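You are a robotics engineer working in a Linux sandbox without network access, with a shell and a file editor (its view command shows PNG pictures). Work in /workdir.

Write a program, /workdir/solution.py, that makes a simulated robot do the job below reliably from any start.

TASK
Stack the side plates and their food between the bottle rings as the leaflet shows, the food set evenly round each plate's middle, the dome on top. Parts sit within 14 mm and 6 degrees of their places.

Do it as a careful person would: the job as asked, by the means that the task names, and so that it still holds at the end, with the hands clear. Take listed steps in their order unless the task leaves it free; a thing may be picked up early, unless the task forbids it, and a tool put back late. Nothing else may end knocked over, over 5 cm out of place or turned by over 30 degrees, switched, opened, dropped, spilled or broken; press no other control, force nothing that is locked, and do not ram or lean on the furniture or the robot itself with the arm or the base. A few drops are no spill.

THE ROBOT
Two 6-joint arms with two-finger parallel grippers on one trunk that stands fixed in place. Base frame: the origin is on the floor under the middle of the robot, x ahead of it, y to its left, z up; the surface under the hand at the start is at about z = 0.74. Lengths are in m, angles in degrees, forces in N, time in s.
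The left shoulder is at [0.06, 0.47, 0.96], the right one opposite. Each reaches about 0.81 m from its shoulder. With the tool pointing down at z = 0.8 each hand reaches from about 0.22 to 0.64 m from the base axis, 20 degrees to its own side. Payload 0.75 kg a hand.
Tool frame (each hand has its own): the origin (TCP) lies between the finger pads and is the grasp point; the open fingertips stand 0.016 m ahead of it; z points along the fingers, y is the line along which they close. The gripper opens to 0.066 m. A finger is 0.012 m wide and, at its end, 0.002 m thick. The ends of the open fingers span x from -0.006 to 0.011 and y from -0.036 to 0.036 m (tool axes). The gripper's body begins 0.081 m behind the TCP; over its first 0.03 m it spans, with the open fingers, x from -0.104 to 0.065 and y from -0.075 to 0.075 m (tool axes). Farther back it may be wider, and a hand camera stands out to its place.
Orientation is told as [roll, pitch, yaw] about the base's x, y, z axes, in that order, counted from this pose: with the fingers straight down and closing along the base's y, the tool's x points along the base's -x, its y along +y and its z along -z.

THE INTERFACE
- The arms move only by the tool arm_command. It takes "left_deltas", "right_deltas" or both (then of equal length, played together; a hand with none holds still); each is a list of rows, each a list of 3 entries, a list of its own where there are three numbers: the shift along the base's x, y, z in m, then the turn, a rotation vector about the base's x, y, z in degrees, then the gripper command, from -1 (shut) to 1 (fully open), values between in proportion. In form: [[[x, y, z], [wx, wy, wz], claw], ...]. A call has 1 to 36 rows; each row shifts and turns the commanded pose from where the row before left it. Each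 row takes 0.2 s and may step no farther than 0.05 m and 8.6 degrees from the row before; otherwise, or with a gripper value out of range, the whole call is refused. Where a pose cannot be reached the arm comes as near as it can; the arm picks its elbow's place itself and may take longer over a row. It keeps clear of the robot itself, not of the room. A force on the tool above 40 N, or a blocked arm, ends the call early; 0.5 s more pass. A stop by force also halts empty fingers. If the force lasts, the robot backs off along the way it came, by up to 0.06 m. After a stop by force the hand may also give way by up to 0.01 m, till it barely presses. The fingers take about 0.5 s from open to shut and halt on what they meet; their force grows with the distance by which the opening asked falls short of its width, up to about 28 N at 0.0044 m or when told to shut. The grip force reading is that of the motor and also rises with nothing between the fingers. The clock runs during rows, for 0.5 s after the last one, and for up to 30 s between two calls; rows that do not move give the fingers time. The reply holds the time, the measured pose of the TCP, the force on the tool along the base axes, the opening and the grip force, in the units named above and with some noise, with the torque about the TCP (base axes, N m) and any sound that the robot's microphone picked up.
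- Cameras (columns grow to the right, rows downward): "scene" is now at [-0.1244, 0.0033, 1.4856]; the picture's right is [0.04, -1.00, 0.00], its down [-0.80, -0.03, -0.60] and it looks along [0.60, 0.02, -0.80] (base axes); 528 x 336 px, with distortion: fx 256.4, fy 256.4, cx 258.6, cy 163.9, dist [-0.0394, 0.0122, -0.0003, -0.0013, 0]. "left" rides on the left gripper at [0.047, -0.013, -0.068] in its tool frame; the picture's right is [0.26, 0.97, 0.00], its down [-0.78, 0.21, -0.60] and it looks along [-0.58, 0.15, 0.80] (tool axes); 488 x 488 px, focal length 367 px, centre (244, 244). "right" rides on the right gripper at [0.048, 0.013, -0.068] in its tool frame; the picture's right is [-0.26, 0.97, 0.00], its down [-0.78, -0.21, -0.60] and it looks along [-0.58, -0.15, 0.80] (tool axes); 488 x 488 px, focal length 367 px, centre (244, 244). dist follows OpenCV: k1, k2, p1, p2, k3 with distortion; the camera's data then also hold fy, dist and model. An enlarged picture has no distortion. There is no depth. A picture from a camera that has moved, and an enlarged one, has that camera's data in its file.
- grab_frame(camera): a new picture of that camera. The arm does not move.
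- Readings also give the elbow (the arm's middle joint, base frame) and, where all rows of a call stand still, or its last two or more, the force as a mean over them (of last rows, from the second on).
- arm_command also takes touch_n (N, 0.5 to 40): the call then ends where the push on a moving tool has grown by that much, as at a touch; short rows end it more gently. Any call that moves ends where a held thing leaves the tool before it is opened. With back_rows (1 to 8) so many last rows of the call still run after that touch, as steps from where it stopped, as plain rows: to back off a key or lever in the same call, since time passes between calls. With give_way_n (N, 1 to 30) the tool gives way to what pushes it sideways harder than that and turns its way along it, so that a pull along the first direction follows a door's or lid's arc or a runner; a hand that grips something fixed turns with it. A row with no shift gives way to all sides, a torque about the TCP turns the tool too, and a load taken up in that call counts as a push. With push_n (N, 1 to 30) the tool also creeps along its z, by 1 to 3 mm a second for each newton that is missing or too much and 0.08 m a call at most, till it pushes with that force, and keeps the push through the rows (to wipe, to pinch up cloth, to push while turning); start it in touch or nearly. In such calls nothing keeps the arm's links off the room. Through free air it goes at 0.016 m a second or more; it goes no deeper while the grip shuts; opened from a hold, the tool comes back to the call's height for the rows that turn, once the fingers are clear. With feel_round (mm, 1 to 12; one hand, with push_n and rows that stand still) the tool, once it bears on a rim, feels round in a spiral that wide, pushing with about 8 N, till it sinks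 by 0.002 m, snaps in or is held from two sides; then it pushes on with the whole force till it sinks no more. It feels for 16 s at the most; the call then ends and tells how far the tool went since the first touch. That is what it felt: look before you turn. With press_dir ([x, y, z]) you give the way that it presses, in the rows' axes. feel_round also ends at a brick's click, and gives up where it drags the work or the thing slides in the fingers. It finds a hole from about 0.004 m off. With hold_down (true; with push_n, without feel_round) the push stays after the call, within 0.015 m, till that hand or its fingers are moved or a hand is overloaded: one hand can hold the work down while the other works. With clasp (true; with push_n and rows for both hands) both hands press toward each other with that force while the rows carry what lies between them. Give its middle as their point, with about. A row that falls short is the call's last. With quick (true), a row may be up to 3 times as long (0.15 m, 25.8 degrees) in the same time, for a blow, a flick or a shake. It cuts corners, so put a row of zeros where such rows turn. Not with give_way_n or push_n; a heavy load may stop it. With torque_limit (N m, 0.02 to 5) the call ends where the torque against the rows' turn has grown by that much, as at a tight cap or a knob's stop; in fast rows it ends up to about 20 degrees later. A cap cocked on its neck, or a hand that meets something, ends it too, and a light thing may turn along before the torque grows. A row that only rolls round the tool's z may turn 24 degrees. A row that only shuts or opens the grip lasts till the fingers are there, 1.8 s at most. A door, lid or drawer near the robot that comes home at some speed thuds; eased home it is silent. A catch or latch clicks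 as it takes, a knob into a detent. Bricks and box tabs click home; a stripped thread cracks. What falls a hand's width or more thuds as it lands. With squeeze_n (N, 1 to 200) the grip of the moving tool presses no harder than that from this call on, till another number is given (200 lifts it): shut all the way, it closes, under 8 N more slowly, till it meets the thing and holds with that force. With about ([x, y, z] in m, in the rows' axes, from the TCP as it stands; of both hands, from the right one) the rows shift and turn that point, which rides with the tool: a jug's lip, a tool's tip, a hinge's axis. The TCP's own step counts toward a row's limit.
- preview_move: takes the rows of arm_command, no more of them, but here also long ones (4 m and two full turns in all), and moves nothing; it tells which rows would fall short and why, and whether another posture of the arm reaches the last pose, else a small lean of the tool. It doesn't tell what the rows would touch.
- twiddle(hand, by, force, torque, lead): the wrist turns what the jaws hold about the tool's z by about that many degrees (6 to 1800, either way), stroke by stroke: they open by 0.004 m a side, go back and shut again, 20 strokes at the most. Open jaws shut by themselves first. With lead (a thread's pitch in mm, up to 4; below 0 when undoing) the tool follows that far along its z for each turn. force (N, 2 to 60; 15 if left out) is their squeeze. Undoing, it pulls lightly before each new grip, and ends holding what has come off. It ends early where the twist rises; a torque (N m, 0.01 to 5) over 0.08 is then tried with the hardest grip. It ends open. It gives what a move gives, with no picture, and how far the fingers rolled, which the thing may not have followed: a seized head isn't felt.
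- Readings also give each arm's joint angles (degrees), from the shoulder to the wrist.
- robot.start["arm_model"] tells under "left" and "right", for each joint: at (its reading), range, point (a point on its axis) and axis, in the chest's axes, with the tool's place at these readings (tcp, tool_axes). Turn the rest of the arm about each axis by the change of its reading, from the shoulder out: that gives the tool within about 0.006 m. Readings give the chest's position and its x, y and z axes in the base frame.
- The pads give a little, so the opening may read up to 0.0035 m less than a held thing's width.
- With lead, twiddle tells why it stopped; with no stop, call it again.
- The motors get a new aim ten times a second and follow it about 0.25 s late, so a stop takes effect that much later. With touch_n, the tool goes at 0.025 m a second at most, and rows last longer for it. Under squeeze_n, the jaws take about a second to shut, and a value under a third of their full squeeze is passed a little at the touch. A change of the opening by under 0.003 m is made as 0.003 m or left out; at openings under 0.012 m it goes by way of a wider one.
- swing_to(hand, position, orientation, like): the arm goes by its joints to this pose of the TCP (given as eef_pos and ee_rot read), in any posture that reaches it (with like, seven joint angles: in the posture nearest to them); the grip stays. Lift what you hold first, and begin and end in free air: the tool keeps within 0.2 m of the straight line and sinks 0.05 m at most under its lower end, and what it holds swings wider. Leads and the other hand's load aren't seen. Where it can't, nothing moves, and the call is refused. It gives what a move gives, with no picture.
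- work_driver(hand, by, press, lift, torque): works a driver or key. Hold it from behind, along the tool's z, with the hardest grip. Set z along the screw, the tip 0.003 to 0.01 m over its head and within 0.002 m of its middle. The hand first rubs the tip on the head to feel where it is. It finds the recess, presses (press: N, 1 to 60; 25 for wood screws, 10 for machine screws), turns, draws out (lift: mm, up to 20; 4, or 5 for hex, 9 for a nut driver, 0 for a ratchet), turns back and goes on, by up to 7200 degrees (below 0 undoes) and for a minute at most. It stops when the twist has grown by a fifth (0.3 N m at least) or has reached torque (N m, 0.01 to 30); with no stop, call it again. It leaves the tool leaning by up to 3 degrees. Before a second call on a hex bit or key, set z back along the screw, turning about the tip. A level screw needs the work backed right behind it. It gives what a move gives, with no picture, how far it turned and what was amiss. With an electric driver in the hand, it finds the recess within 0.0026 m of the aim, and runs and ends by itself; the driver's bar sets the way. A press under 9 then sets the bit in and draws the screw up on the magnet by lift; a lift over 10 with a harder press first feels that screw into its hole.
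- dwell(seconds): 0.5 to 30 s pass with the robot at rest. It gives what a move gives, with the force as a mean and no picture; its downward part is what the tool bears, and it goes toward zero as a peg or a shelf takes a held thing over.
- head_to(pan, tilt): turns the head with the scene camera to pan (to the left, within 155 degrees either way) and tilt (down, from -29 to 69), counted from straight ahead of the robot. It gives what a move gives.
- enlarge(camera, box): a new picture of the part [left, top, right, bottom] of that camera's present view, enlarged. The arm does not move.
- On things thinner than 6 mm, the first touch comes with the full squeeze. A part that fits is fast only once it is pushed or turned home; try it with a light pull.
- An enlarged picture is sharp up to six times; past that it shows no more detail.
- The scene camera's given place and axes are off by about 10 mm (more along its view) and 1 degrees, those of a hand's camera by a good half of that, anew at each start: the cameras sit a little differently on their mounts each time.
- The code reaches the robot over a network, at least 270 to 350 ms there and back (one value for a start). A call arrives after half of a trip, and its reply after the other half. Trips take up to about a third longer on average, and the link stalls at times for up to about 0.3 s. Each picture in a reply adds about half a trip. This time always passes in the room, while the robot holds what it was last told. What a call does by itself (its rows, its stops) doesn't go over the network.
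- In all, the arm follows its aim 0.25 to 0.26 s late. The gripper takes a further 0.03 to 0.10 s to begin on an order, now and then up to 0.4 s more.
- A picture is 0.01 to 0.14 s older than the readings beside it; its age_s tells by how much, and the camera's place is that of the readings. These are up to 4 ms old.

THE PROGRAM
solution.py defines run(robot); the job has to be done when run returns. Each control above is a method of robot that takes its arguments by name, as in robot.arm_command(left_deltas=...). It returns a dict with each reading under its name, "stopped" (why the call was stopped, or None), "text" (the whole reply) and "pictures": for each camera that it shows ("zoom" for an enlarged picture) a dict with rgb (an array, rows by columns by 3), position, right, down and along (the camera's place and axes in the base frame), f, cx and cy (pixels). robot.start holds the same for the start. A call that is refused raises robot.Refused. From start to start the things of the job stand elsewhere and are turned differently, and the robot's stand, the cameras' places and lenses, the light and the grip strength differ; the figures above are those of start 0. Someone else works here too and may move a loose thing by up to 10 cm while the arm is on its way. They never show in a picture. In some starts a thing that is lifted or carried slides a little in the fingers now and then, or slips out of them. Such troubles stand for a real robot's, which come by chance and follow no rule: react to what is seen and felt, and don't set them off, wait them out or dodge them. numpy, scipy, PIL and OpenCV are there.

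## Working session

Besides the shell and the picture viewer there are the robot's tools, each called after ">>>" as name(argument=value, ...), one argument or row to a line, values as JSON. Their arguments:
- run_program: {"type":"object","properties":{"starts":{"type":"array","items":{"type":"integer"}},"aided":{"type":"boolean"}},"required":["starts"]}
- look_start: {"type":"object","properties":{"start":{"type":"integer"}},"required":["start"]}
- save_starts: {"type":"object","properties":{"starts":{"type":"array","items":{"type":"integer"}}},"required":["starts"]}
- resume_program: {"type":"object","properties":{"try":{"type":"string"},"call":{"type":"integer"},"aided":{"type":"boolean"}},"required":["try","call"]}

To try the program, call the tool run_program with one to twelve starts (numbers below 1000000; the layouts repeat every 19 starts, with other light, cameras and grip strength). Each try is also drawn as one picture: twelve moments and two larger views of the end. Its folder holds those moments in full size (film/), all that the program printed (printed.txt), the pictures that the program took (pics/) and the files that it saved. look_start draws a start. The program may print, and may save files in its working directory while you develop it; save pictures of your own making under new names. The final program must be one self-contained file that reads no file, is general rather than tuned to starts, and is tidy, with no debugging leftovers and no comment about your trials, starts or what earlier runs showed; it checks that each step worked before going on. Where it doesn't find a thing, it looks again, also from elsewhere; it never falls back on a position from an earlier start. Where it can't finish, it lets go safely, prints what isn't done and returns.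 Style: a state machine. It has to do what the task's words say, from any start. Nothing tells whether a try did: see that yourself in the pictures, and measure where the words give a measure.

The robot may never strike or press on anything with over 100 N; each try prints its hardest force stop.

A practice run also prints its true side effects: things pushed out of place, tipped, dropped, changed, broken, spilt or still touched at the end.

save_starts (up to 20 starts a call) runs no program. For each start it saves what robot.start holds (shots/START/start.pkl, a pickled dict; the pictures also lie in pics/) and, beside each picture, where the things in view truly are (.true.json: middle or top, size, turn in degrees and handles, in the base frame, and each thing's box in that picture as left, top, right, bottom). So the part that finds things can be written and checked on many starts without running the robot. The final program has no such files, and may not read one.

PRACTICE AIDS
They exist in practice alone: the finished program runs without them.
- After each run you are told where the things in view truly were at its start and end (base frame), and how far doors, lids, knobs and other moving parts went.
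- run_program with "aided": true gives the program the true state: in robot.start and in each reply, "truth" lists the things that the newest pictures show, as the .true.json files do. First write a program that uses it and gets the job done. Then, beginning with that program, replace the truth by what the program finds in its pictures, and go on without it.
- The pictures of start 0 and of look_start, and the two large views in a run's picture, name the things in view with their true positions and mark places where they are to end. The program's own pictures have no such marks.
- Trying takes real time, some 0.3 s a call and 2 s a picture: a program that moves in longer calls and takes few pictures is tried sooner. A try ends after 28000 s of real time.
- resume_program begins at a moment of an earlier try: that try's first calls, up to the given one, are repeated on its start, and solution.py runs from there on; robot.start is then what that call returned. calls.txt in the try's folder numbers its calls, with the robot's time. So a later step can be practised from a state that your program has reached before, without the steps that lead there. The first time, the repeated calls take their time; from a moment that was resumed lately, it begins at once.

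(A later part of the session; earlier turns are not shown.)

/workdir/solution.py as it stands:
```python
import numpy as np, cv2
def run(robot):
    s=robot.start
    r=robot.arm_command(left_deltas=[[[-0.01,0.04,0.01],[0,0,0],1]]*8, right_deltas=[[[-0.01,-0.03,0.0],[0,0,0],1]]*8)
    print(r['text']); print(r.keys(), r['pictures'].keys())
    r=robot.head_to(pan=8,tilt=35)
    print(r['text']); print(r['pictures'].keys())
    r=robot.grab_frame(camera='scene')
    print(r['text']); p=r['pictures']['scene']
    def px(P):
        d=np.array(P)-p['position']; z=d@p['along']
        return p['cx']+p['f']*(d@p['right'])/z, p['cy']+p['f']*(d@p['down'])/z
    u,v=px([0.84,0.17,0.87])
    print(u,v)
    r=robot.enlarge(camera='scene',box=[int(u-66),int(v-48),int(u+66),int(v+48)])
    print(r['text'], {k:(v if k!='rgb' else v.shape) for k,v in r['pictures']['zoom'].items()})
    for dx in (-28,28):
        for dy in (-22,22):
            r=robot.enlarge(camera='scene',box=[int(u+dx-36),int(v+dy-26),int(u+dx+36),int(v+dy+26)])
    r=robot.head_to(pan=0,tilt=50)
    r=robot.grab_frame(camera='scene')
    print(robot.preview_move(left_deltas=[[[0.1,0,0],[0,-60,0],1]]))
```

View /workdir/v/leaf.png

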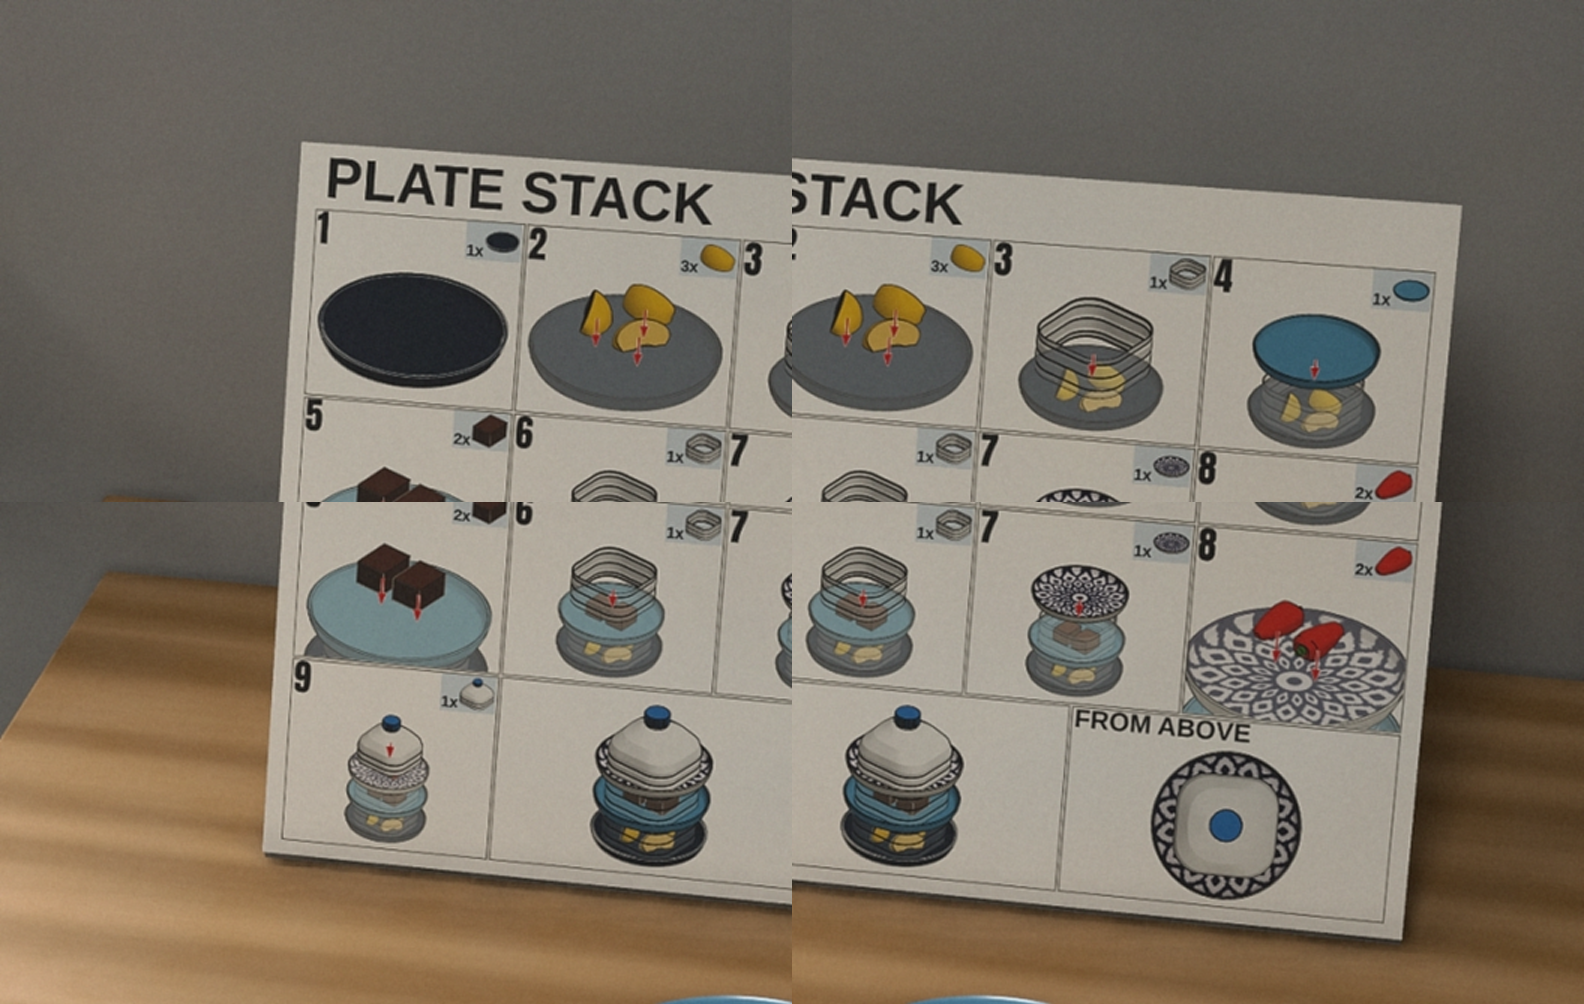

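```bash
cd /workdir; cat > kin0.py <<'E'
import pickle, numpy as np
from scipy.spatial.transform import Rotation as Ro
np.set_printoptions(precision=4,suppress=True,linewidth=150)
for s in (0,5):
  d=pickle.load(open(f'shots/{s}/start.pkl','rb'))
  for h in ('left','right'):
    m=d['arm_model'][h]
    T=np.eye(4); out=[]
    for i in range(7):
        a=np.array(m['axis'][i]); p=np.array(m['point'][i])
        out.append((T[:3,:3]@p+T[:3,3],T[:3,:3]@a))
        if np.linalg.norm(a)<.5: continue
        R=Ro.from_rotvec(a/np.linalg.norm(a)*np.radians(-m['at'][i])).as_matrix()
        E=np.eye(4);E[:3,:3]=R;E[:3,3]=p-R@p
        T=T@E
    print(s,h)
    for o in out: print('  ',*o)
    print('  tcp',T[:3,:3]@m['tcp']+T[:3,3]); print((T[:3,:3]@np.array(m['tool_axes']).T).T)
for s in range(19):
    d=pickle.load(open(f'shots/{s}/start.pkl','rb'))
    p=d['pictures']['scene']
    o=[]
    for h in ('left','right'):
        m=d['arm_model'][h]; A=np.array(m['tool_axes']); c=d['pictures'][h]
        o.append((A@(c['position']-d[h+'_eef_pos']), A@c['along'], c['f'],c['cx']))
    print(s,p['position'],p['f'],p['cx'],p['cy'],p['dist'][:2],d['head pan, tilt'],d['chest position'],*o[0],d['left_width'], p['rgb'].shape)
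E
python3 kin0.py
```

```text
0 left
   [ 0.06   0.47  -0.048] [ 0.  0. -1.]
   [0.06 0.47 0.  ] [0. 1. 0.]
   [0.06 0.47 0.  ] [0. 0. 0.]
   [0.1196 0.47   0.3   ] [ 0.  1. -0.]
   [0.1196 0.47   0.5   ] [-0.     -0.0001 -1.    ]
   [0.1196 0.47   0.6001] [ 0.      1.     -0.0001]
   [0.1196 0.47   0.7048] [-0.0001 -0.0002 -1.    ]
  tcp [0.1196 0.47   0.7998]
[[ 1.     -0.0008  0.0007]
 [ 0.0008  1.     -0.0001]
 [-0.0007  0.0002  1.    ]]
0 right
   [ 0.06   -0.47   -0.0481] [0. 0. 1.]
   [ 0.06 -0.47  0.  ] [0.0001 1.     0.    ]
   [ 0.06 -0.47  0.  ] [0. 0. 0.]
   [ 0.1195 -0.47    0.3   ] [0.0001 1.     0.    ]
   [ 0.1195 -0.47    0.5   ] [-0.0001  0.      1.    ]
   [ 0.1195 -0.47    0.6   ] [ 0.0001  1.     -0.    ]
   [ 0.1195 -0.47    0.7047] [0. 0. 1.]
  tcp [ 0.1194 -0.47    0.7997]
[[ 1.      0.0006  0.0008]
 [-0.0007  1.     -0.0001]
 [-0.0008  0.      1.    ]]
5 left
   [ 0.06   0.47  -0.048] [ 0.  0. -1.]
   [0.06 0.47 0.  ] [0.0001 1.     0.    ]
   [0.06 0.47 0.  ] [0. 0. 0.]
   [0.1196 0.47   0.3   ] [0.0001 1.     0.    ]
   [0.1196 0.47   0.4999] [ 0.  0. -1.]
   [0.1196 0.4701 0.5999] [ 0.0002  1.     -0.0001]
   [0.1196 0.47   0.7046] [-0.0001 -0.0001 -1.    ]
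  tcp [0.1195 0.4701 0.7997]
[[ 1.     -0.001   0.0007]
 [ 0.001   1.     -0.0001]
 [-0.0007  0.0001  1.    ]]
5 right
   [ 0.06   -0.47   -0.0481] [0. 0. 1.]
   [ 0.06 -0.47  0.  ] [0.0001 1.     0.    ]
   [ 0.06 -0.47  0.  ] [0. 0. 0.]
   [ 0.1196 -0.47    0.3   ] [ 0.0001  1.     -0.    ]
   [ 0.1195 -0.47    0.4999] [-0.0001  0.      1.    ]
   [ 0.1195 -0.47    0.6   ] [ 0.0002  0.9999 -0.    ]
   [ 0.1195 -0.4699  0.7047] [-0.0002  0.      1.    ]
  tcp [ 0.1194 -0.4699  0.7998]
[[ 1.      0.0007  0.001 ]
 [-0.0007  1.     -0.    ]
 [-0.001   0.      1.    ]]
0 [-0.1244  0.0033  1.4856] 256.4 258.6 163.9 [-0.0394  0.0122] [2.2, 53.4] [0.0002, 0.0001, 0.9599] [ 0.048  -0.013  -0.0679] [-0.5763  0.153   0.8027] 367.2 244.0 0.0661 (336, 528, 3)
1 [-0.1298  0.0021  1.4795] 253.2 258.6 163.9 [-0.0394  0.0122] [1.5, 57.7] [0.0002, -0.0, 0.96] [ 0.0471 -0.012  -0.0677] [-0.5776  0.1532  0.8018] 367.2 244.0 0.066 (336, 528, 3)
2 [-0.1172 -0.0002  1.4948] 245.7 258.6 163.9 [-0.0394  0.0122] [-0.1, 47.2] [-0.0002, 0.0001, 0.96] [ 0.0467 -0.0125 -0.0675] [-0.5753  0.1529  0.8036] 367.2 244.0 0.066 (336, 528, 3)
3 [-0.1268  0.0065  1.4829] 236.4 258.6 163.9 [-0.0394  0.0122] [4.6, 55.2] [0.0002, 0.0, 0.9599] [ 0.0478 -0.0138 -0.0678] [-0.5774  0.1524  0.8022] 367.2 244.0 0.066 (336, 528, 3)
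4 [-0.1168  0.0063  1.4959] 215.0 258.6 163.9 [-0.0394  0.0122] [4.0, 46.5] [-0.0002, 0.0001, 0.96] [ 0.0467 -0.0127 -0.0678] [-0.5765  0.1541  0.8024] 367.2 244.0 0.066 (336, 528, 3)
5 [-0.1192 -0.0003  1.492 ] 224.7 258.6 163.9 [-0.0394  0.0122] [-0.2, 49.0] [0.0001, -0.0001, 0.96] [ 0.048  -0.013  -0.0676] [-0.576   0.1531  0.803 ] 367.2 244.0 0.0659 (336, 528, 3)
6 [-0.129  -0.0059  1.4804] 264.7 258.6 163.9 [-0.0394  0.0122] [-4.3, 57.0] [-0.0001, -0.0003, 0.9599] [ 0.0474 -0.0121 -0.0677] [-0.5761  0.154   0.8027] 367.2 244.0 0.066 (336, 528, 3)
7 [-0.1384 -0.0211  1.4742] 255.7 258.6 163.9 [-0.0394  0.0122] [-17.1, 61.8] [0.0001, -0.0001, 0.9601] [ 0.0473 -0.0132 -0.0673] [-0.5773  0.1545  0.8017] 367.2 244.0 0.066 (336, 528, 3)
8 [-0.1248 -0.0192  1.4877] 215.1 258.6 163.9 [-0.0394  0.0122] [-13.1, 51.9] [-0.0001, 0.0002, 0.96] [ 0.0481 -0.0136 -0.0675] [-0.5765  0.1541  0.8024] 367.2 244.0 0.066 (336, 528, 3)
9 [-0.1266 -0.0082  1.4833] 228.2 258.6 163.9 [-0.0394  0.0122] [-5.8, 55.0] [0.0, -0.0001, 0.9599] [ 0.0465 -0.0131 -0.0677] [-0.5774  0.1526  0.8021] 367.2 244.0 0.0661 (336, 528, 3)
10 [-0.1217  0.0189  1.4915] 245.5 258.6 163.9 [-0.0394  0.0122] [12.5, 49.3] [-0.0, -0.0002, 0.9601] [ 0.0473 -0.012  -0.0678] [-0.577   0.153   0.8022] 367.2 244.0 0.0659 (336, 528, 3)
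11 [-0.1154 -0.0106  1.4987] 223.2 258.6 163.9 [-0.0394  0.0122] [-6.6, 44.8] [0.0, -0.0, 0.9601] [ 0.0476 -0.0135 -0.0677] [-0.577   0.1528  0.8024] 367.2 244.0 0.066 (336, 528, 3)
12 [-0.1151  0.0025  1.4983] 236.4 258.6 163.9 [-0.0394  0.0122] [1.6, 45.1] [-0.0, 0.0002, 0.9601] [ 0.0467 -0.0124 -0.0677] [-0.5772  0.1528  0.8021] 367.2 244.0 0.066 (336, 528, 3)
13 [-0.1156  0.0062  1.4977] 247.0 258.6 163.9 [-0.0394  0.0122] [3.8, 45.4] [0.0001, 0.0002, 0.9599] [ 0.0471 -0.0131 -0.0678] [-0.5775  0.1523  0.802 ] 367.2 244.0 0.066 (336, 528, 3)
14 [-0.1149  0.0024  1.4985] 269.6 258.6 163.9 [-0.0394  0.0122] [1.5, 44.9] [0.0001, -0.0, 0.9601] [ 0.0484 -0.0119 -0.0671] [-0.5762  0.1517  0.8031] 367.2 244.0 0.0661 (336, 528, 3)
15 [-0.12    0.0048  1.4912] 233.3 258.6 163.9 [-0.0394  0.0122] [3.2, 49.6] [0.0, 0.0001, 0.96] [ 0.0485 -0.0126 -0.0676] [-0.5762  0.1522  0.803 ] 367.2 244.0 0.066 (336, 528, 3)
16 [-0.128  -0.0135  1.4826] 282.3 258.6 163.9 [-0.0394  0.0122] [-9.7, 55.5] [0.0002, 0.0001, 0.9599] [ 0.0462 -0.0126 -0.0648] [-0.5759  0.1539  0.8029] 367.2 244.0 0.0661 (336, 528, 3)
17 [-0.1163 -0.0028  1.4965] 268.4 258.6 163.9 [-0.0394  0.0122] [-1.8, 46.2] [0.0, -0.0003, 0.9602] [ 0.0476 -0.013  -0.0675] [-0.576   0.1522  0.803 ] 367.2 244.0 0.0659 (336, 528, 3)
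18 [-0.133  -0.0154  1.4778] 236.0 258.6 163.9 [-0.0394  0.0122] [-11.7, 58.9] [-0.0001, -0.0003, 0.9601] [ 0.048  -0.0134 -0.0677] [-0.5761  0.1534  0.8029] 367.2 244.0 0.066 (336, 528, 3)
```

```bash
cd /workdir
cat > explib.py <<'E'
import numpy as np, cv2, pickle
from scipy.spatial.transform import Rotation as Ro
np.set_printoptions(precision=4,suppress=True,linewidth=170)
R0=np.diag([-1.,1,-1])
def rv(v): return Ro.from_rotvec(np.radians(v)).as_matrix()
def tov(R): return np.degrees(Ro.from_matrix(R).as_rotvec())
def rpy(a): return Ro.from_euler('xyz',a,degrees=True).as_matrix()@R0
def Rz(a): return rv([0,0,a])
def Ry(a): return rv([0,a,0])
def Rx(a): return rv([a,0,0])
SG={'left':-1,'right':1}
def shoulder(h): return np.array([0.06,-0.47*SG[h],0.96])
def fk(h,q):
    s=SG[h]
    R=Rz(s*q[0])@Ry(q[1]); p=shoulder(h)+R@[0.0596,0,0.3]
    R=R@Ry(q[3]); p=p+R@[0,0,0.3]
    R=R@Rz(s*q[4])@Ry(q[5])@Rz(s*q[6])
    return p+R@[0,0,0.1997],R
def ik(h,p,R):
    s=SG[h]; W=np.array(p)-R[:,2]*0.1997-shoulder(h)
    q1=np.degrees(np.arctan2(W[1],W[0])); r=np.hypot(W[0],W[1]); d=np.hypot(r,W[2])
    L1=np.hypot(0.0596,0.3); a0=np.degrees(np.arctan2(0.0596,0.3))
    c=(d*d-L1*L1-0.09)/(2*L1*0.3)
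    if abs(c)>1: return None
    e=np.arccos(c)
    t1=np.degrees(np.arctan2(r,W[2])-np.arctan2(0.3*np.sin(e),L1+0.3*np.cos(e)))
    q2=t1-a0; q4=np.degrees(e)+a0
    a,b,c=Ro.from_matrix((Rz(q1)@Ry(q2+q4)).T@R).as_euler('ZYZ',degrees=True)
    return np.array([s*q1,q2,0,q4,s*a,b,s*c])
CAMP={'left':np.array([0.0474,-0.0128,-0.0677]),'right':np.array([0.0474,0.0128,-0.0677])}
class X:
    def __init__(s,robot):
        s.r=robot; s.last=dict(robot.start); s.grip={'left':1.,'right':1.}; s.log=[]; s.truth=robot.start.get('truth')
    def upd(s,r):
        s.last.update({k:v for k,v in r.items() if k!='pictures'})
        if r.get('truth'): s.truth=r['truth']
        if r.get('stopped'): print('STOPPED',r['stopped'])
        return r
    def pose(s,h): return np.array(s.last[h+'_eef_pos']),rpy(s.last[h+'_ee_rot'])
    def q(s,h): return np.array(s.last[h+'_joint angles'])
    def rows(s,h,p,R,step=0.03,ang=7,hold=0):
        p0,Rr=s.pose(h); d=np.array(p)-p0; w=tov(R@Rr.T)
        n=int(max(1,np.ceil(np.linalg.norm(d)/step),np.ceil(np.linalg.norm(w)/ang)))
        return [[(d/n).tolist(),(w/n).tolist(),s.grip[h]]]*n+[[[0,0,0],[0,0,0],s.grip[h]]]*hold
    def send(s,h,rows,**k):
        for i in range(0,len(rows),36):
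            r=s.upd(s.r.arm_command(**{h+'_deltas':rows[i:i+36]},**k))
            if r['stopped']: break
        return r
    def go(s,h,p,R,fix=0,step=0.03,ang=7,hold=1,**k):
        if ik(h,p,R) is None: print('UNREACH',h,p)
        r=s.send(h,s.rows(h,p,R,step,ang,hold),**k)
        for i in range(fix): r=s.send(h,s.rows(h,p,R,step,ang,hold),**k)
        return r
    def claw(s,h,g,n=1,**k):
        s.grip[h]=g
        return s.send(h,[[[0,0,0],[0,0,0],g]]*n,**k)
    def snap(s,c,tag=''):
        r=s.r.grab_frame(camera=c)
        if r.get('truth'): s.truth=r['truth']
        p=r['pictures'][c]; s.log.append(dict(tag=tag,cam=c,pic=p,read={k:v for k,v in s.last.items() if k not in('pictures','text','truth')},truth=r.get('truth')))
        return p
    def zoom(s,c,box,tag=''):
        r=s.r.enlarge(camera=c,box=[int(round(b)) for b in box])
        p=r['pictures']['zoom']; s.log.append(dict(tag=tag,cam=c,zoom=True,pic=p,read={k:v for k,v in s.last.items() if k not in('pictures','text','truth')},truth=r.get('truth')))
        return p
    def save(s): pickle.dump(s.log,open('log.pkl','wb'))
    def find(s,name): return [t for t in s.truth if name in t['name']]
def proj(p,P):
    d=np.asarray(P,float)-p['position']; z=d@p['along']
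    return np.stack([p['cx']+p['f']*(d@p['right'])/z, p['cy']+p['f']*(d@p['down'])/z],-1)
def aim(h,target,dist,yaw,pitch):
    "tool pose whose camera looks at target from dist; pitch>0 = tool tips outward along yaw"
    R=Rz(yaw)@Ry(-pitch)@R0
    al=R@np.array([-0.5765,-0.153*SG[h],0.8025])
    return np.array(target)-al*dist-R@CAMP[h],R
E
cat > mk.sh <<'E'
#!/bin/bash
cat explib.py "$1" > solution.py
E
chmod +x mk.sh
cat > e1.py <<'E'
def run(robot):
    x=X(robot)
    T={t['name']+str(i):np.array(t['centre']) for i,t in enumerate(x.truth)}
    print(T)
    x.go('right',[0.3,-0.45,1.05],R0)
    for i in range(3):
        x.claw('left',1.,3); print(x.pose('left')[0],x.last['left_ee_rot'])
    h='left'
    for y in (0.31,0.2,0.1,0.0):
        p,R=aim(h,[0.80,y,0.88],0.33,-8.7,30)
        print(p,ik(h,p,R))
        x.go(h,p,R); print(x.pose(h)[0]-p,tov(x.pose(h)[1]@R.T), fk(h,x.q(h))[0]-x.pose(h)[0],tov(fk(h,x.q(h))[1]@x.pose(h)[1].T))
        x.snap(h,'leaf')
        for v in (130,244,358):
            x.zoom(h,[244-75,v-75,244+75,v+75],'leaf')
    x.go(h,[0.3,0.35,1.0],R0)
    for tgt,name in (([0.58,0.109,0.75],'blue'),([0.372,0.134,0.77],'ring')):
        for d,yaw,pitch in ((0.3,-30,-25),(0.3,-50,0),(0.3,-20,20)):
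            p,R=aim(h,tgt,d,yaw,pitch); print(name,p,ik(h,p,R))
            if ik(h,p,R) is None: continue
            x.go(h,p,R); x.snap(h,name); x.zoom(h,[124,124,364,364],name)
    x.go(h,[0.3,0.4,1.05],R0)
    h='right'
    for tgt,name,d in (([0.412,-0.148,0.764],'apple',0.2),([0.354,-0.215,0.761],'pepper',0.2),([0.433,-0.294,0.76],'brownie',0.2),([0.447,-0.439,0.79],'dome',0.3),([0.69,-0.382,0.75],'pat',0.3),([0.574,-0.143,0.75],'navy',0.3)):
        for yaw,pitch in ((40,-25),(90,10),(0,20)):
            p,R=aim(h,tgt,d,yaw,pitch); print(name,p,ik(h,p,R))
            if ik(h,p,R) is None or (name in('pat','dome') and p[2]<0.88): continue
            x.go(h,x.pose(h)[0]*[1,1,0]+[0,0,max(0.92,x.pose(h)[0][2])],x.pose(h)[1]);x.go(h,p*[1,1,0]+[0,0,max(0.92,p[2])],R)
            x.go(h,p,R); x.snap(h,name); x.zoom(h,[124,124,364,364],name)
    x.go(h,[0.3,-0.45,1.05],R0)
    x.upd(robot.head_to(pan=0,tilt=48))
    p=x.snap('scene')
    for k,c in T.items():
        if 'plate' in k or 'bottle' in k or 'board' in k:
            u,v=proj(p,c); x.zoom('scene',[u-44,v-28,u+44,v+28],k)
    x.save()
E
./mk.sh e1.py
```

```text
(no output)
```

>>> run_program(
  starts=[0],
  aided=true,
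)

```text
start 0: the program ran to its end; ended at 159 s after 121 calls; force stops 0; side effects: none; picture: runs/004_start0/film.png
truly, at the start (base frame, m): navy side plate middle [0.574, -0.143, 0.75], turned -88.0 degrees; pale blue side plate middle [0.58, 0.109, 0.75], turned -91.0 degrees; patterned side plate middle [0.69, -0.382, 0.75], turned -89.0 degrees; bottle ring middle [0.46, 0.328, 0.77], turned -84.0 degrees; bottle ring middle [0.372, 0.134, 0.77], turned -93.0 degrees; bottle dome middle [0.447, -0.439, 0.792], turned 107.0 degrees; apple piece middle [0.407, -0.063, 0.764], turned -94.0 degrees; apple piece middle [0.351, -0.065, 0.764], turned -94.0 degrees; apple piece middle [0.412, -0.148, 0.764], turned -88.0 degrees; brownie middle [0.299, -0.131, 0.758], turned 86.0 degrees; brownie middle [0.433, -0.294, 0.76], turned -157.0 degrees; mini pepper middle [0.354, -0.215, 0.761], turned 5.0 degrees; mini pepper middle [0.311, -0.295, 0.752], turned 112.0 degrees; snack board middle [0.381, -0.154, 0.745], turned -88.0 degrees
truly, at the end (base frame, m): navy side plate middle [0.574, -0.143, 0.75], turned -88.0 degrees; pale blue side plate middle [0.58, 0.109, 0.75], turned -91.0 degrees; patterned side plate middle [0.69, -0.382, 0.75], turned -89.0 degrees; bottle ring middle [0.46, 0.328, 0.77], turned -84.0 degrees; bottle ring middle [0.372, 0.134, 0.77], turned -93.0 degrees; bottle dome middle [0.447, -0.439, 0.792], turned 107.0 degrees; apple piece middle [0.407, -0.063, 0.764], turned -94.0 degrees; apple piece middle [0.351, -0.065, 0.764], turned -94.0 degrees; apple piece middle [0.412, -0.148, 0.764], turned -88.0 degrees; brownie middle [0.299, -0.131, 0.758], turned 86.0 degrees; brownie middle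 [0.433, -0.294, 0.76], turned -157.0 degrees; mini pepper middle [0.354, -0.215, 0.761], turned 5.0 degrees; mini pepper middle [0.311, -0.295, 0.752], turned 112.0 degrees; snack board middle [0.381, -0.154, 0.745], turned -88.0 degrees
-0.0058] [ 0.5228  0.5247 -0.3523] [-0.0001  0.      0.0001] [ 0.0085  0.0532 -0.0222]
[0.5746 0.0964 0.9793] [ 40.7644  43.418    0.      43.6597 -16.6687  67.7268  34.9548]
[ 0.0027 -0.0008 -0.0029] [ 0.4125 -0.1647  0.1504] [-0.     -0.      0.0003] [ 0.0454  0.0149 -0.0436]
[ 0.5746 -0.0036  0.9793] None
UNREACH left [ 0.5746 -0.0036  0.9793]
[ 0.002   0.0643 -0.001 ] [-0.0588 -0.3957  0.5   ] [-0.0004 -0.0003  0.0004] [ 0.0408  0.0577 -0.1085]
blue [0.5282 0.1007 0.9599] None
blue [0.4739 0.1839 0.9231] [ 34.6506  31.9459   0.      69.6455  -0.      78.4087 -15.3494]
blue [0.4022 0.1385 0.8697] [ 47.9428  20.8397   0.     101.8078 -14.3115  40.4172  37.4851]
ring [0.3202 0.1257 0.9799] [ 49.2269  32.4106   0.      61.4958   8.4985 109.6561  20.4185]
ring [0.2659 0.2089 0.9431] [ 51.7354  -0.5632   0.     113.6882   0.      66.875    1.7354]
ring [0.1942 0.1635 0.8897] [ 76.1107  -0.9808   0.     128.7262 -24.3856  43.4449  72.6602]
apple [ 0.3835 -0.1487  0.8768] [44.0567 43.6997  0.     61.3553  1.7391 99.8855  3.9763]
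apple [ 0.3942 -0.231   0.8436] [ 31.4428  19.1102   0.     108.6456  11.5778  47.5759 -66.0342]
apple [ 0.3165 -0.1302  0.828 ] [ 61.0258  21.6248   0.     110.5154 -27.0638  41.1198  80.5428]
pepper [ 0.3255 -0.2157  0.8738] [43.0652 27.0283  0.     91.9535  1.2981 85.9878  2.6877]
pepper [ 0.3362 -0.298   0.8406] [ 26.4387   7.2546   0.     127.9279  13.6697  41.1426 -73.5892]
pepper [ 0.2585 -0.1972  0.825 ] [ 64.494   10.2486   0.     130.3974 -32.6373  34.9153  90.7888]
brownie [ 0.4045 -0.2947  0.8728] [29.2952 30.0343  0.     86.944  -4.5062 87.6459 -9.5365]
brownie [ 0.4152 -0.377   0.8396] [  9.3272  14.9185   0.     116.4523  13.3788  47.7778 -89.6124]
brownie [ 0.3375 -0.2762  0.824 ] [ 42.8179   8.0856   0.     134.0992 -31.594   26.3412  69.9098]
dome [ 0.3946 -0.4398  0.9999] [ 11.9471  10.786    0.      91.27   -11.6471 100.1044 -27.8501]
dome [ 0.4139 -0.5927  0.9386] [ -23.9734    9.5368    0.      102.1159    9.5675   72.6747 -117.1743]
dome [ 0.2698 -0.4059  0.9097] [ 24.3656 -31.1793   0.     151.2216 -12.1127  42.256   32.0796]
pat [ 0.6376 -0.3828  0.9599] None
pat [ 0.6569 -0.5357  0.8986] None
pat [ 0.5128 -0.3489  0.8697] [ 17.4806  18.9774   0.     104.8442  -9.7309  37.4334  24.2397]
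navy [ 0.5216 -0.1438  0.9599] None
navy [ 0.5409 -0.2967  0.8986] [ 16.0808  32.8097   0.      73.5624  10.1573  71.1106 -77.0037]
navy [ 0.3968 -0.1099  0.8697] [ 53.2874  26.3555   0.      92.5541 -20.7482  50.7093  65.0554]
```

```bash
cd /workdir; head -12 runs/004_start0/printed.txt | cut -c1-220; cat > mont.py <<'E'
import pickle,sys,numpy as np,cv2
def mont(ims,n,out,size=None,labels=None):
    if size: ims=[cv2.resize(i,size,interpolation=cv2.INTER_AREA) for i in ims]
    H=max(i.shape[0] for i in ims);W=max(i.shape[1] for i in ims)
    M=np.zeros(((len(ims)+n-1)//n*H,n*W,3),np.uint8)
    for k,i in enumerate(ims):
        i=i.copy(); cv2.putText(i,str(labels[k] if labels else k),(4,18),0,0.6,(255,255,0),2)
        M[k//n*H:k//n*H+i.shape[0],k%n*W:k%n*W+i.shape[1]]=i
    cv2.imwrite(out,M[...,::-1])
if __name__=='__main__':
    L=pickle.load(open(sys.argv[1],'rb')); idx=eval(sys.argv[2]); n=int(sys.argv[3])
    sz=(int(sys.argv[4]),)*2 if len(sys.argv)>4 else None
    mont([L[i]['pic']['rgb'] for i in idx],n,'v/o.png',sz,list(idx))
E
python3 -c "
import pickle
L=pickle.load(open('runs/004_start0/log.pkl','rb'))
print([(i,l['tag'],'z' if l.get('zoom') else '') for i,l in enumerate(L)])"; python3 mont.py runs/004_start0/log.pkl "range(16)" 4 380
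```

```text
{'navy side plate0': array([ 0.574, -0.143,  0.75 ]), 'pale blue side plate1': array([0.58 , 0.109, 0.75 ]), 'patterned side plate2': array([ 0.69 , -0.382,  0.75 ]), 'bottle ring3': array([0.46 , 0.328, 0.77 ]), 'bottle
[0.3402 0.0946 0.9892] [1.1, 0.7, -0.3]
[0.3402 0.0946 0.9892] [1.1, 0.7, -0.3]
[0.3402 0.0946 0.9892] [1.1, 0.7, -0.3]
[0.5746 0.3064 0.9793] [19.654  18.3129  0.     85.9363 -7.5322 46.4529 14.7204]
[-0.0019 -0.0027  0.0032] [-0.9834  0.454  -0.5973] [-0.0004  0.0003 -0.0008] [ 0.0992  0.0949 -0.0641]
[0.5746 0.1964 0.9793] [ 31.8669  27.9079   0.      70.7145 -14.0277  54.2449  28.6398]
[-0.0024  0.004  -0.0058] [ 0.5228  0.5247 -0.3523] [-0.0001  0.      0.0001] [ 0.0085  0.0532 -0.0222]
[0.5746 0.0964 0.9793] [ 40.7644  43.418    0.      43.6597 -16.6687  67.7268  34.9548]
[ 0.0027 -0.0008 -0.0029] [ 0.4125 -0.1647  0.1504] [-0.     -0.      0.0003] [ 0.0454  0.0149 -0.0436]
[ 0.5746 -0.0036  0.9793] None
UNREACH left [ 0.5746 -0.0036  0.9793]
[(0, 'leaf', ''), (1, 'leaf', 'z'), (2, 'leaf', 'z'), (3, 'leaf', 'z'), (4, 'leaf', ''), (5, 'leaf', 'z'), (6, 'leaf', 'z'), (7, 'leaf', 'z'), (8, 'leaf', ''), (9, 'leaf', 'z'), (10, 'leaf', 'z'), (11, 'leaf', 'z'), (12, 'leaf', ''), (13, 'leaf', 'z'), (14, 'leaf', 'z'), (15, 'leaf', 'z'), (16, 'blue', ''), (17, 'blue', 'z'), (18, 'blue', ''), (19, 'blue', 'z'), (20, 'ring', ''), (21, 'ring', 'z'), (22, 'ring', ''), (23, 'ring', 'z'), (24, 'ring', ''), (25, 'ring', 'z'), (26, 'apple', ''), (27, 'apple', 'z'), (28, 'apple', ''), (29, 'apple', 'z'), (30, 'apple', ''), (31, 'apple', 'z'), (32, 'pepper', ''), (33, 'pepper', 'z'), (34, 'pepper', ''), (35, 'pepper', 'z'), (36, 'pepper', ''), (37, 'pepper', 'z'), (38, 'brownie', ''), (39, 'brownie', 'z'), (40, 'brownie', ''), (41, 'brownie', 'z'), (42, 'brownie',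 ''), (43, 'brownie', 'z'), (44, 'dome', ''), (45, 'dome', 'z'), (46, 'dome', ''), (47, 'dome', 'z'), (48, 'dome', ''), (49, 'dome', 'z'), (50, 'navy', ''), (51, 'navy', 'z'), (52, 'navy', ''), (53, 'navy', 'z'), (54, '', ''), (55, 'navy side plate0', 'z'), (56, 'pale blue side plate1', 'z'), (57, 'patterned side plate2', 'z'), (58, 'bottle ring3', 'z'), (59, 'bottle ring4', 'z'), (60, 'bottle dome5', 'z'), (61, 'snack board13', 'z')]
```

View /workdir/v/o.png

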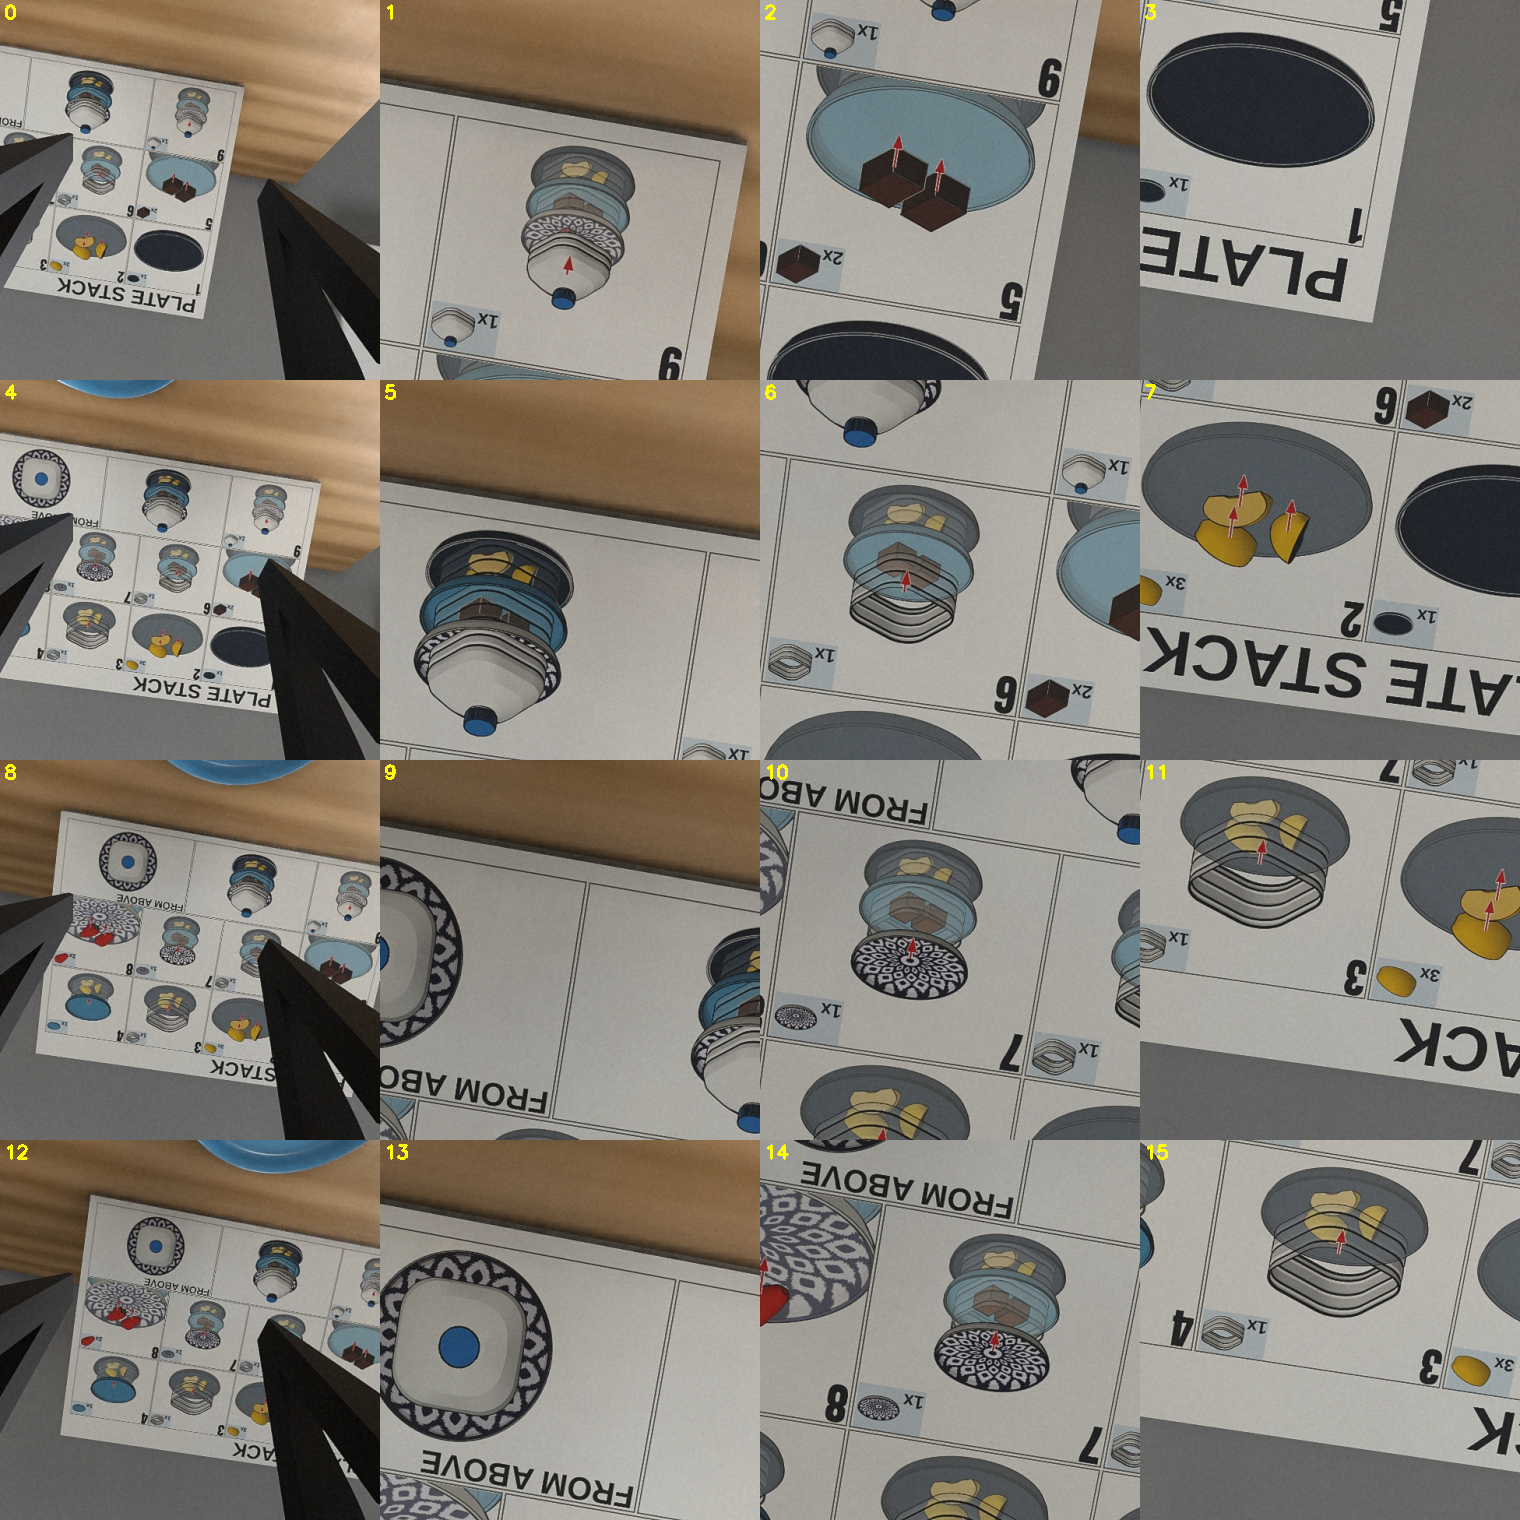

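```bash
cd /workdir; python3 mont.py runs/004_start0/log.pkl "[17,19,51,53,21,23,25,45,47,49,57,60]" 4 400; cp v/o.png v/o1.png;  python3 mont.py runs/004_start0/log.pkl "[27,29,31,33,35,37,39,41,43,30,61,59]" 4 400
```

```text
(no output)
```

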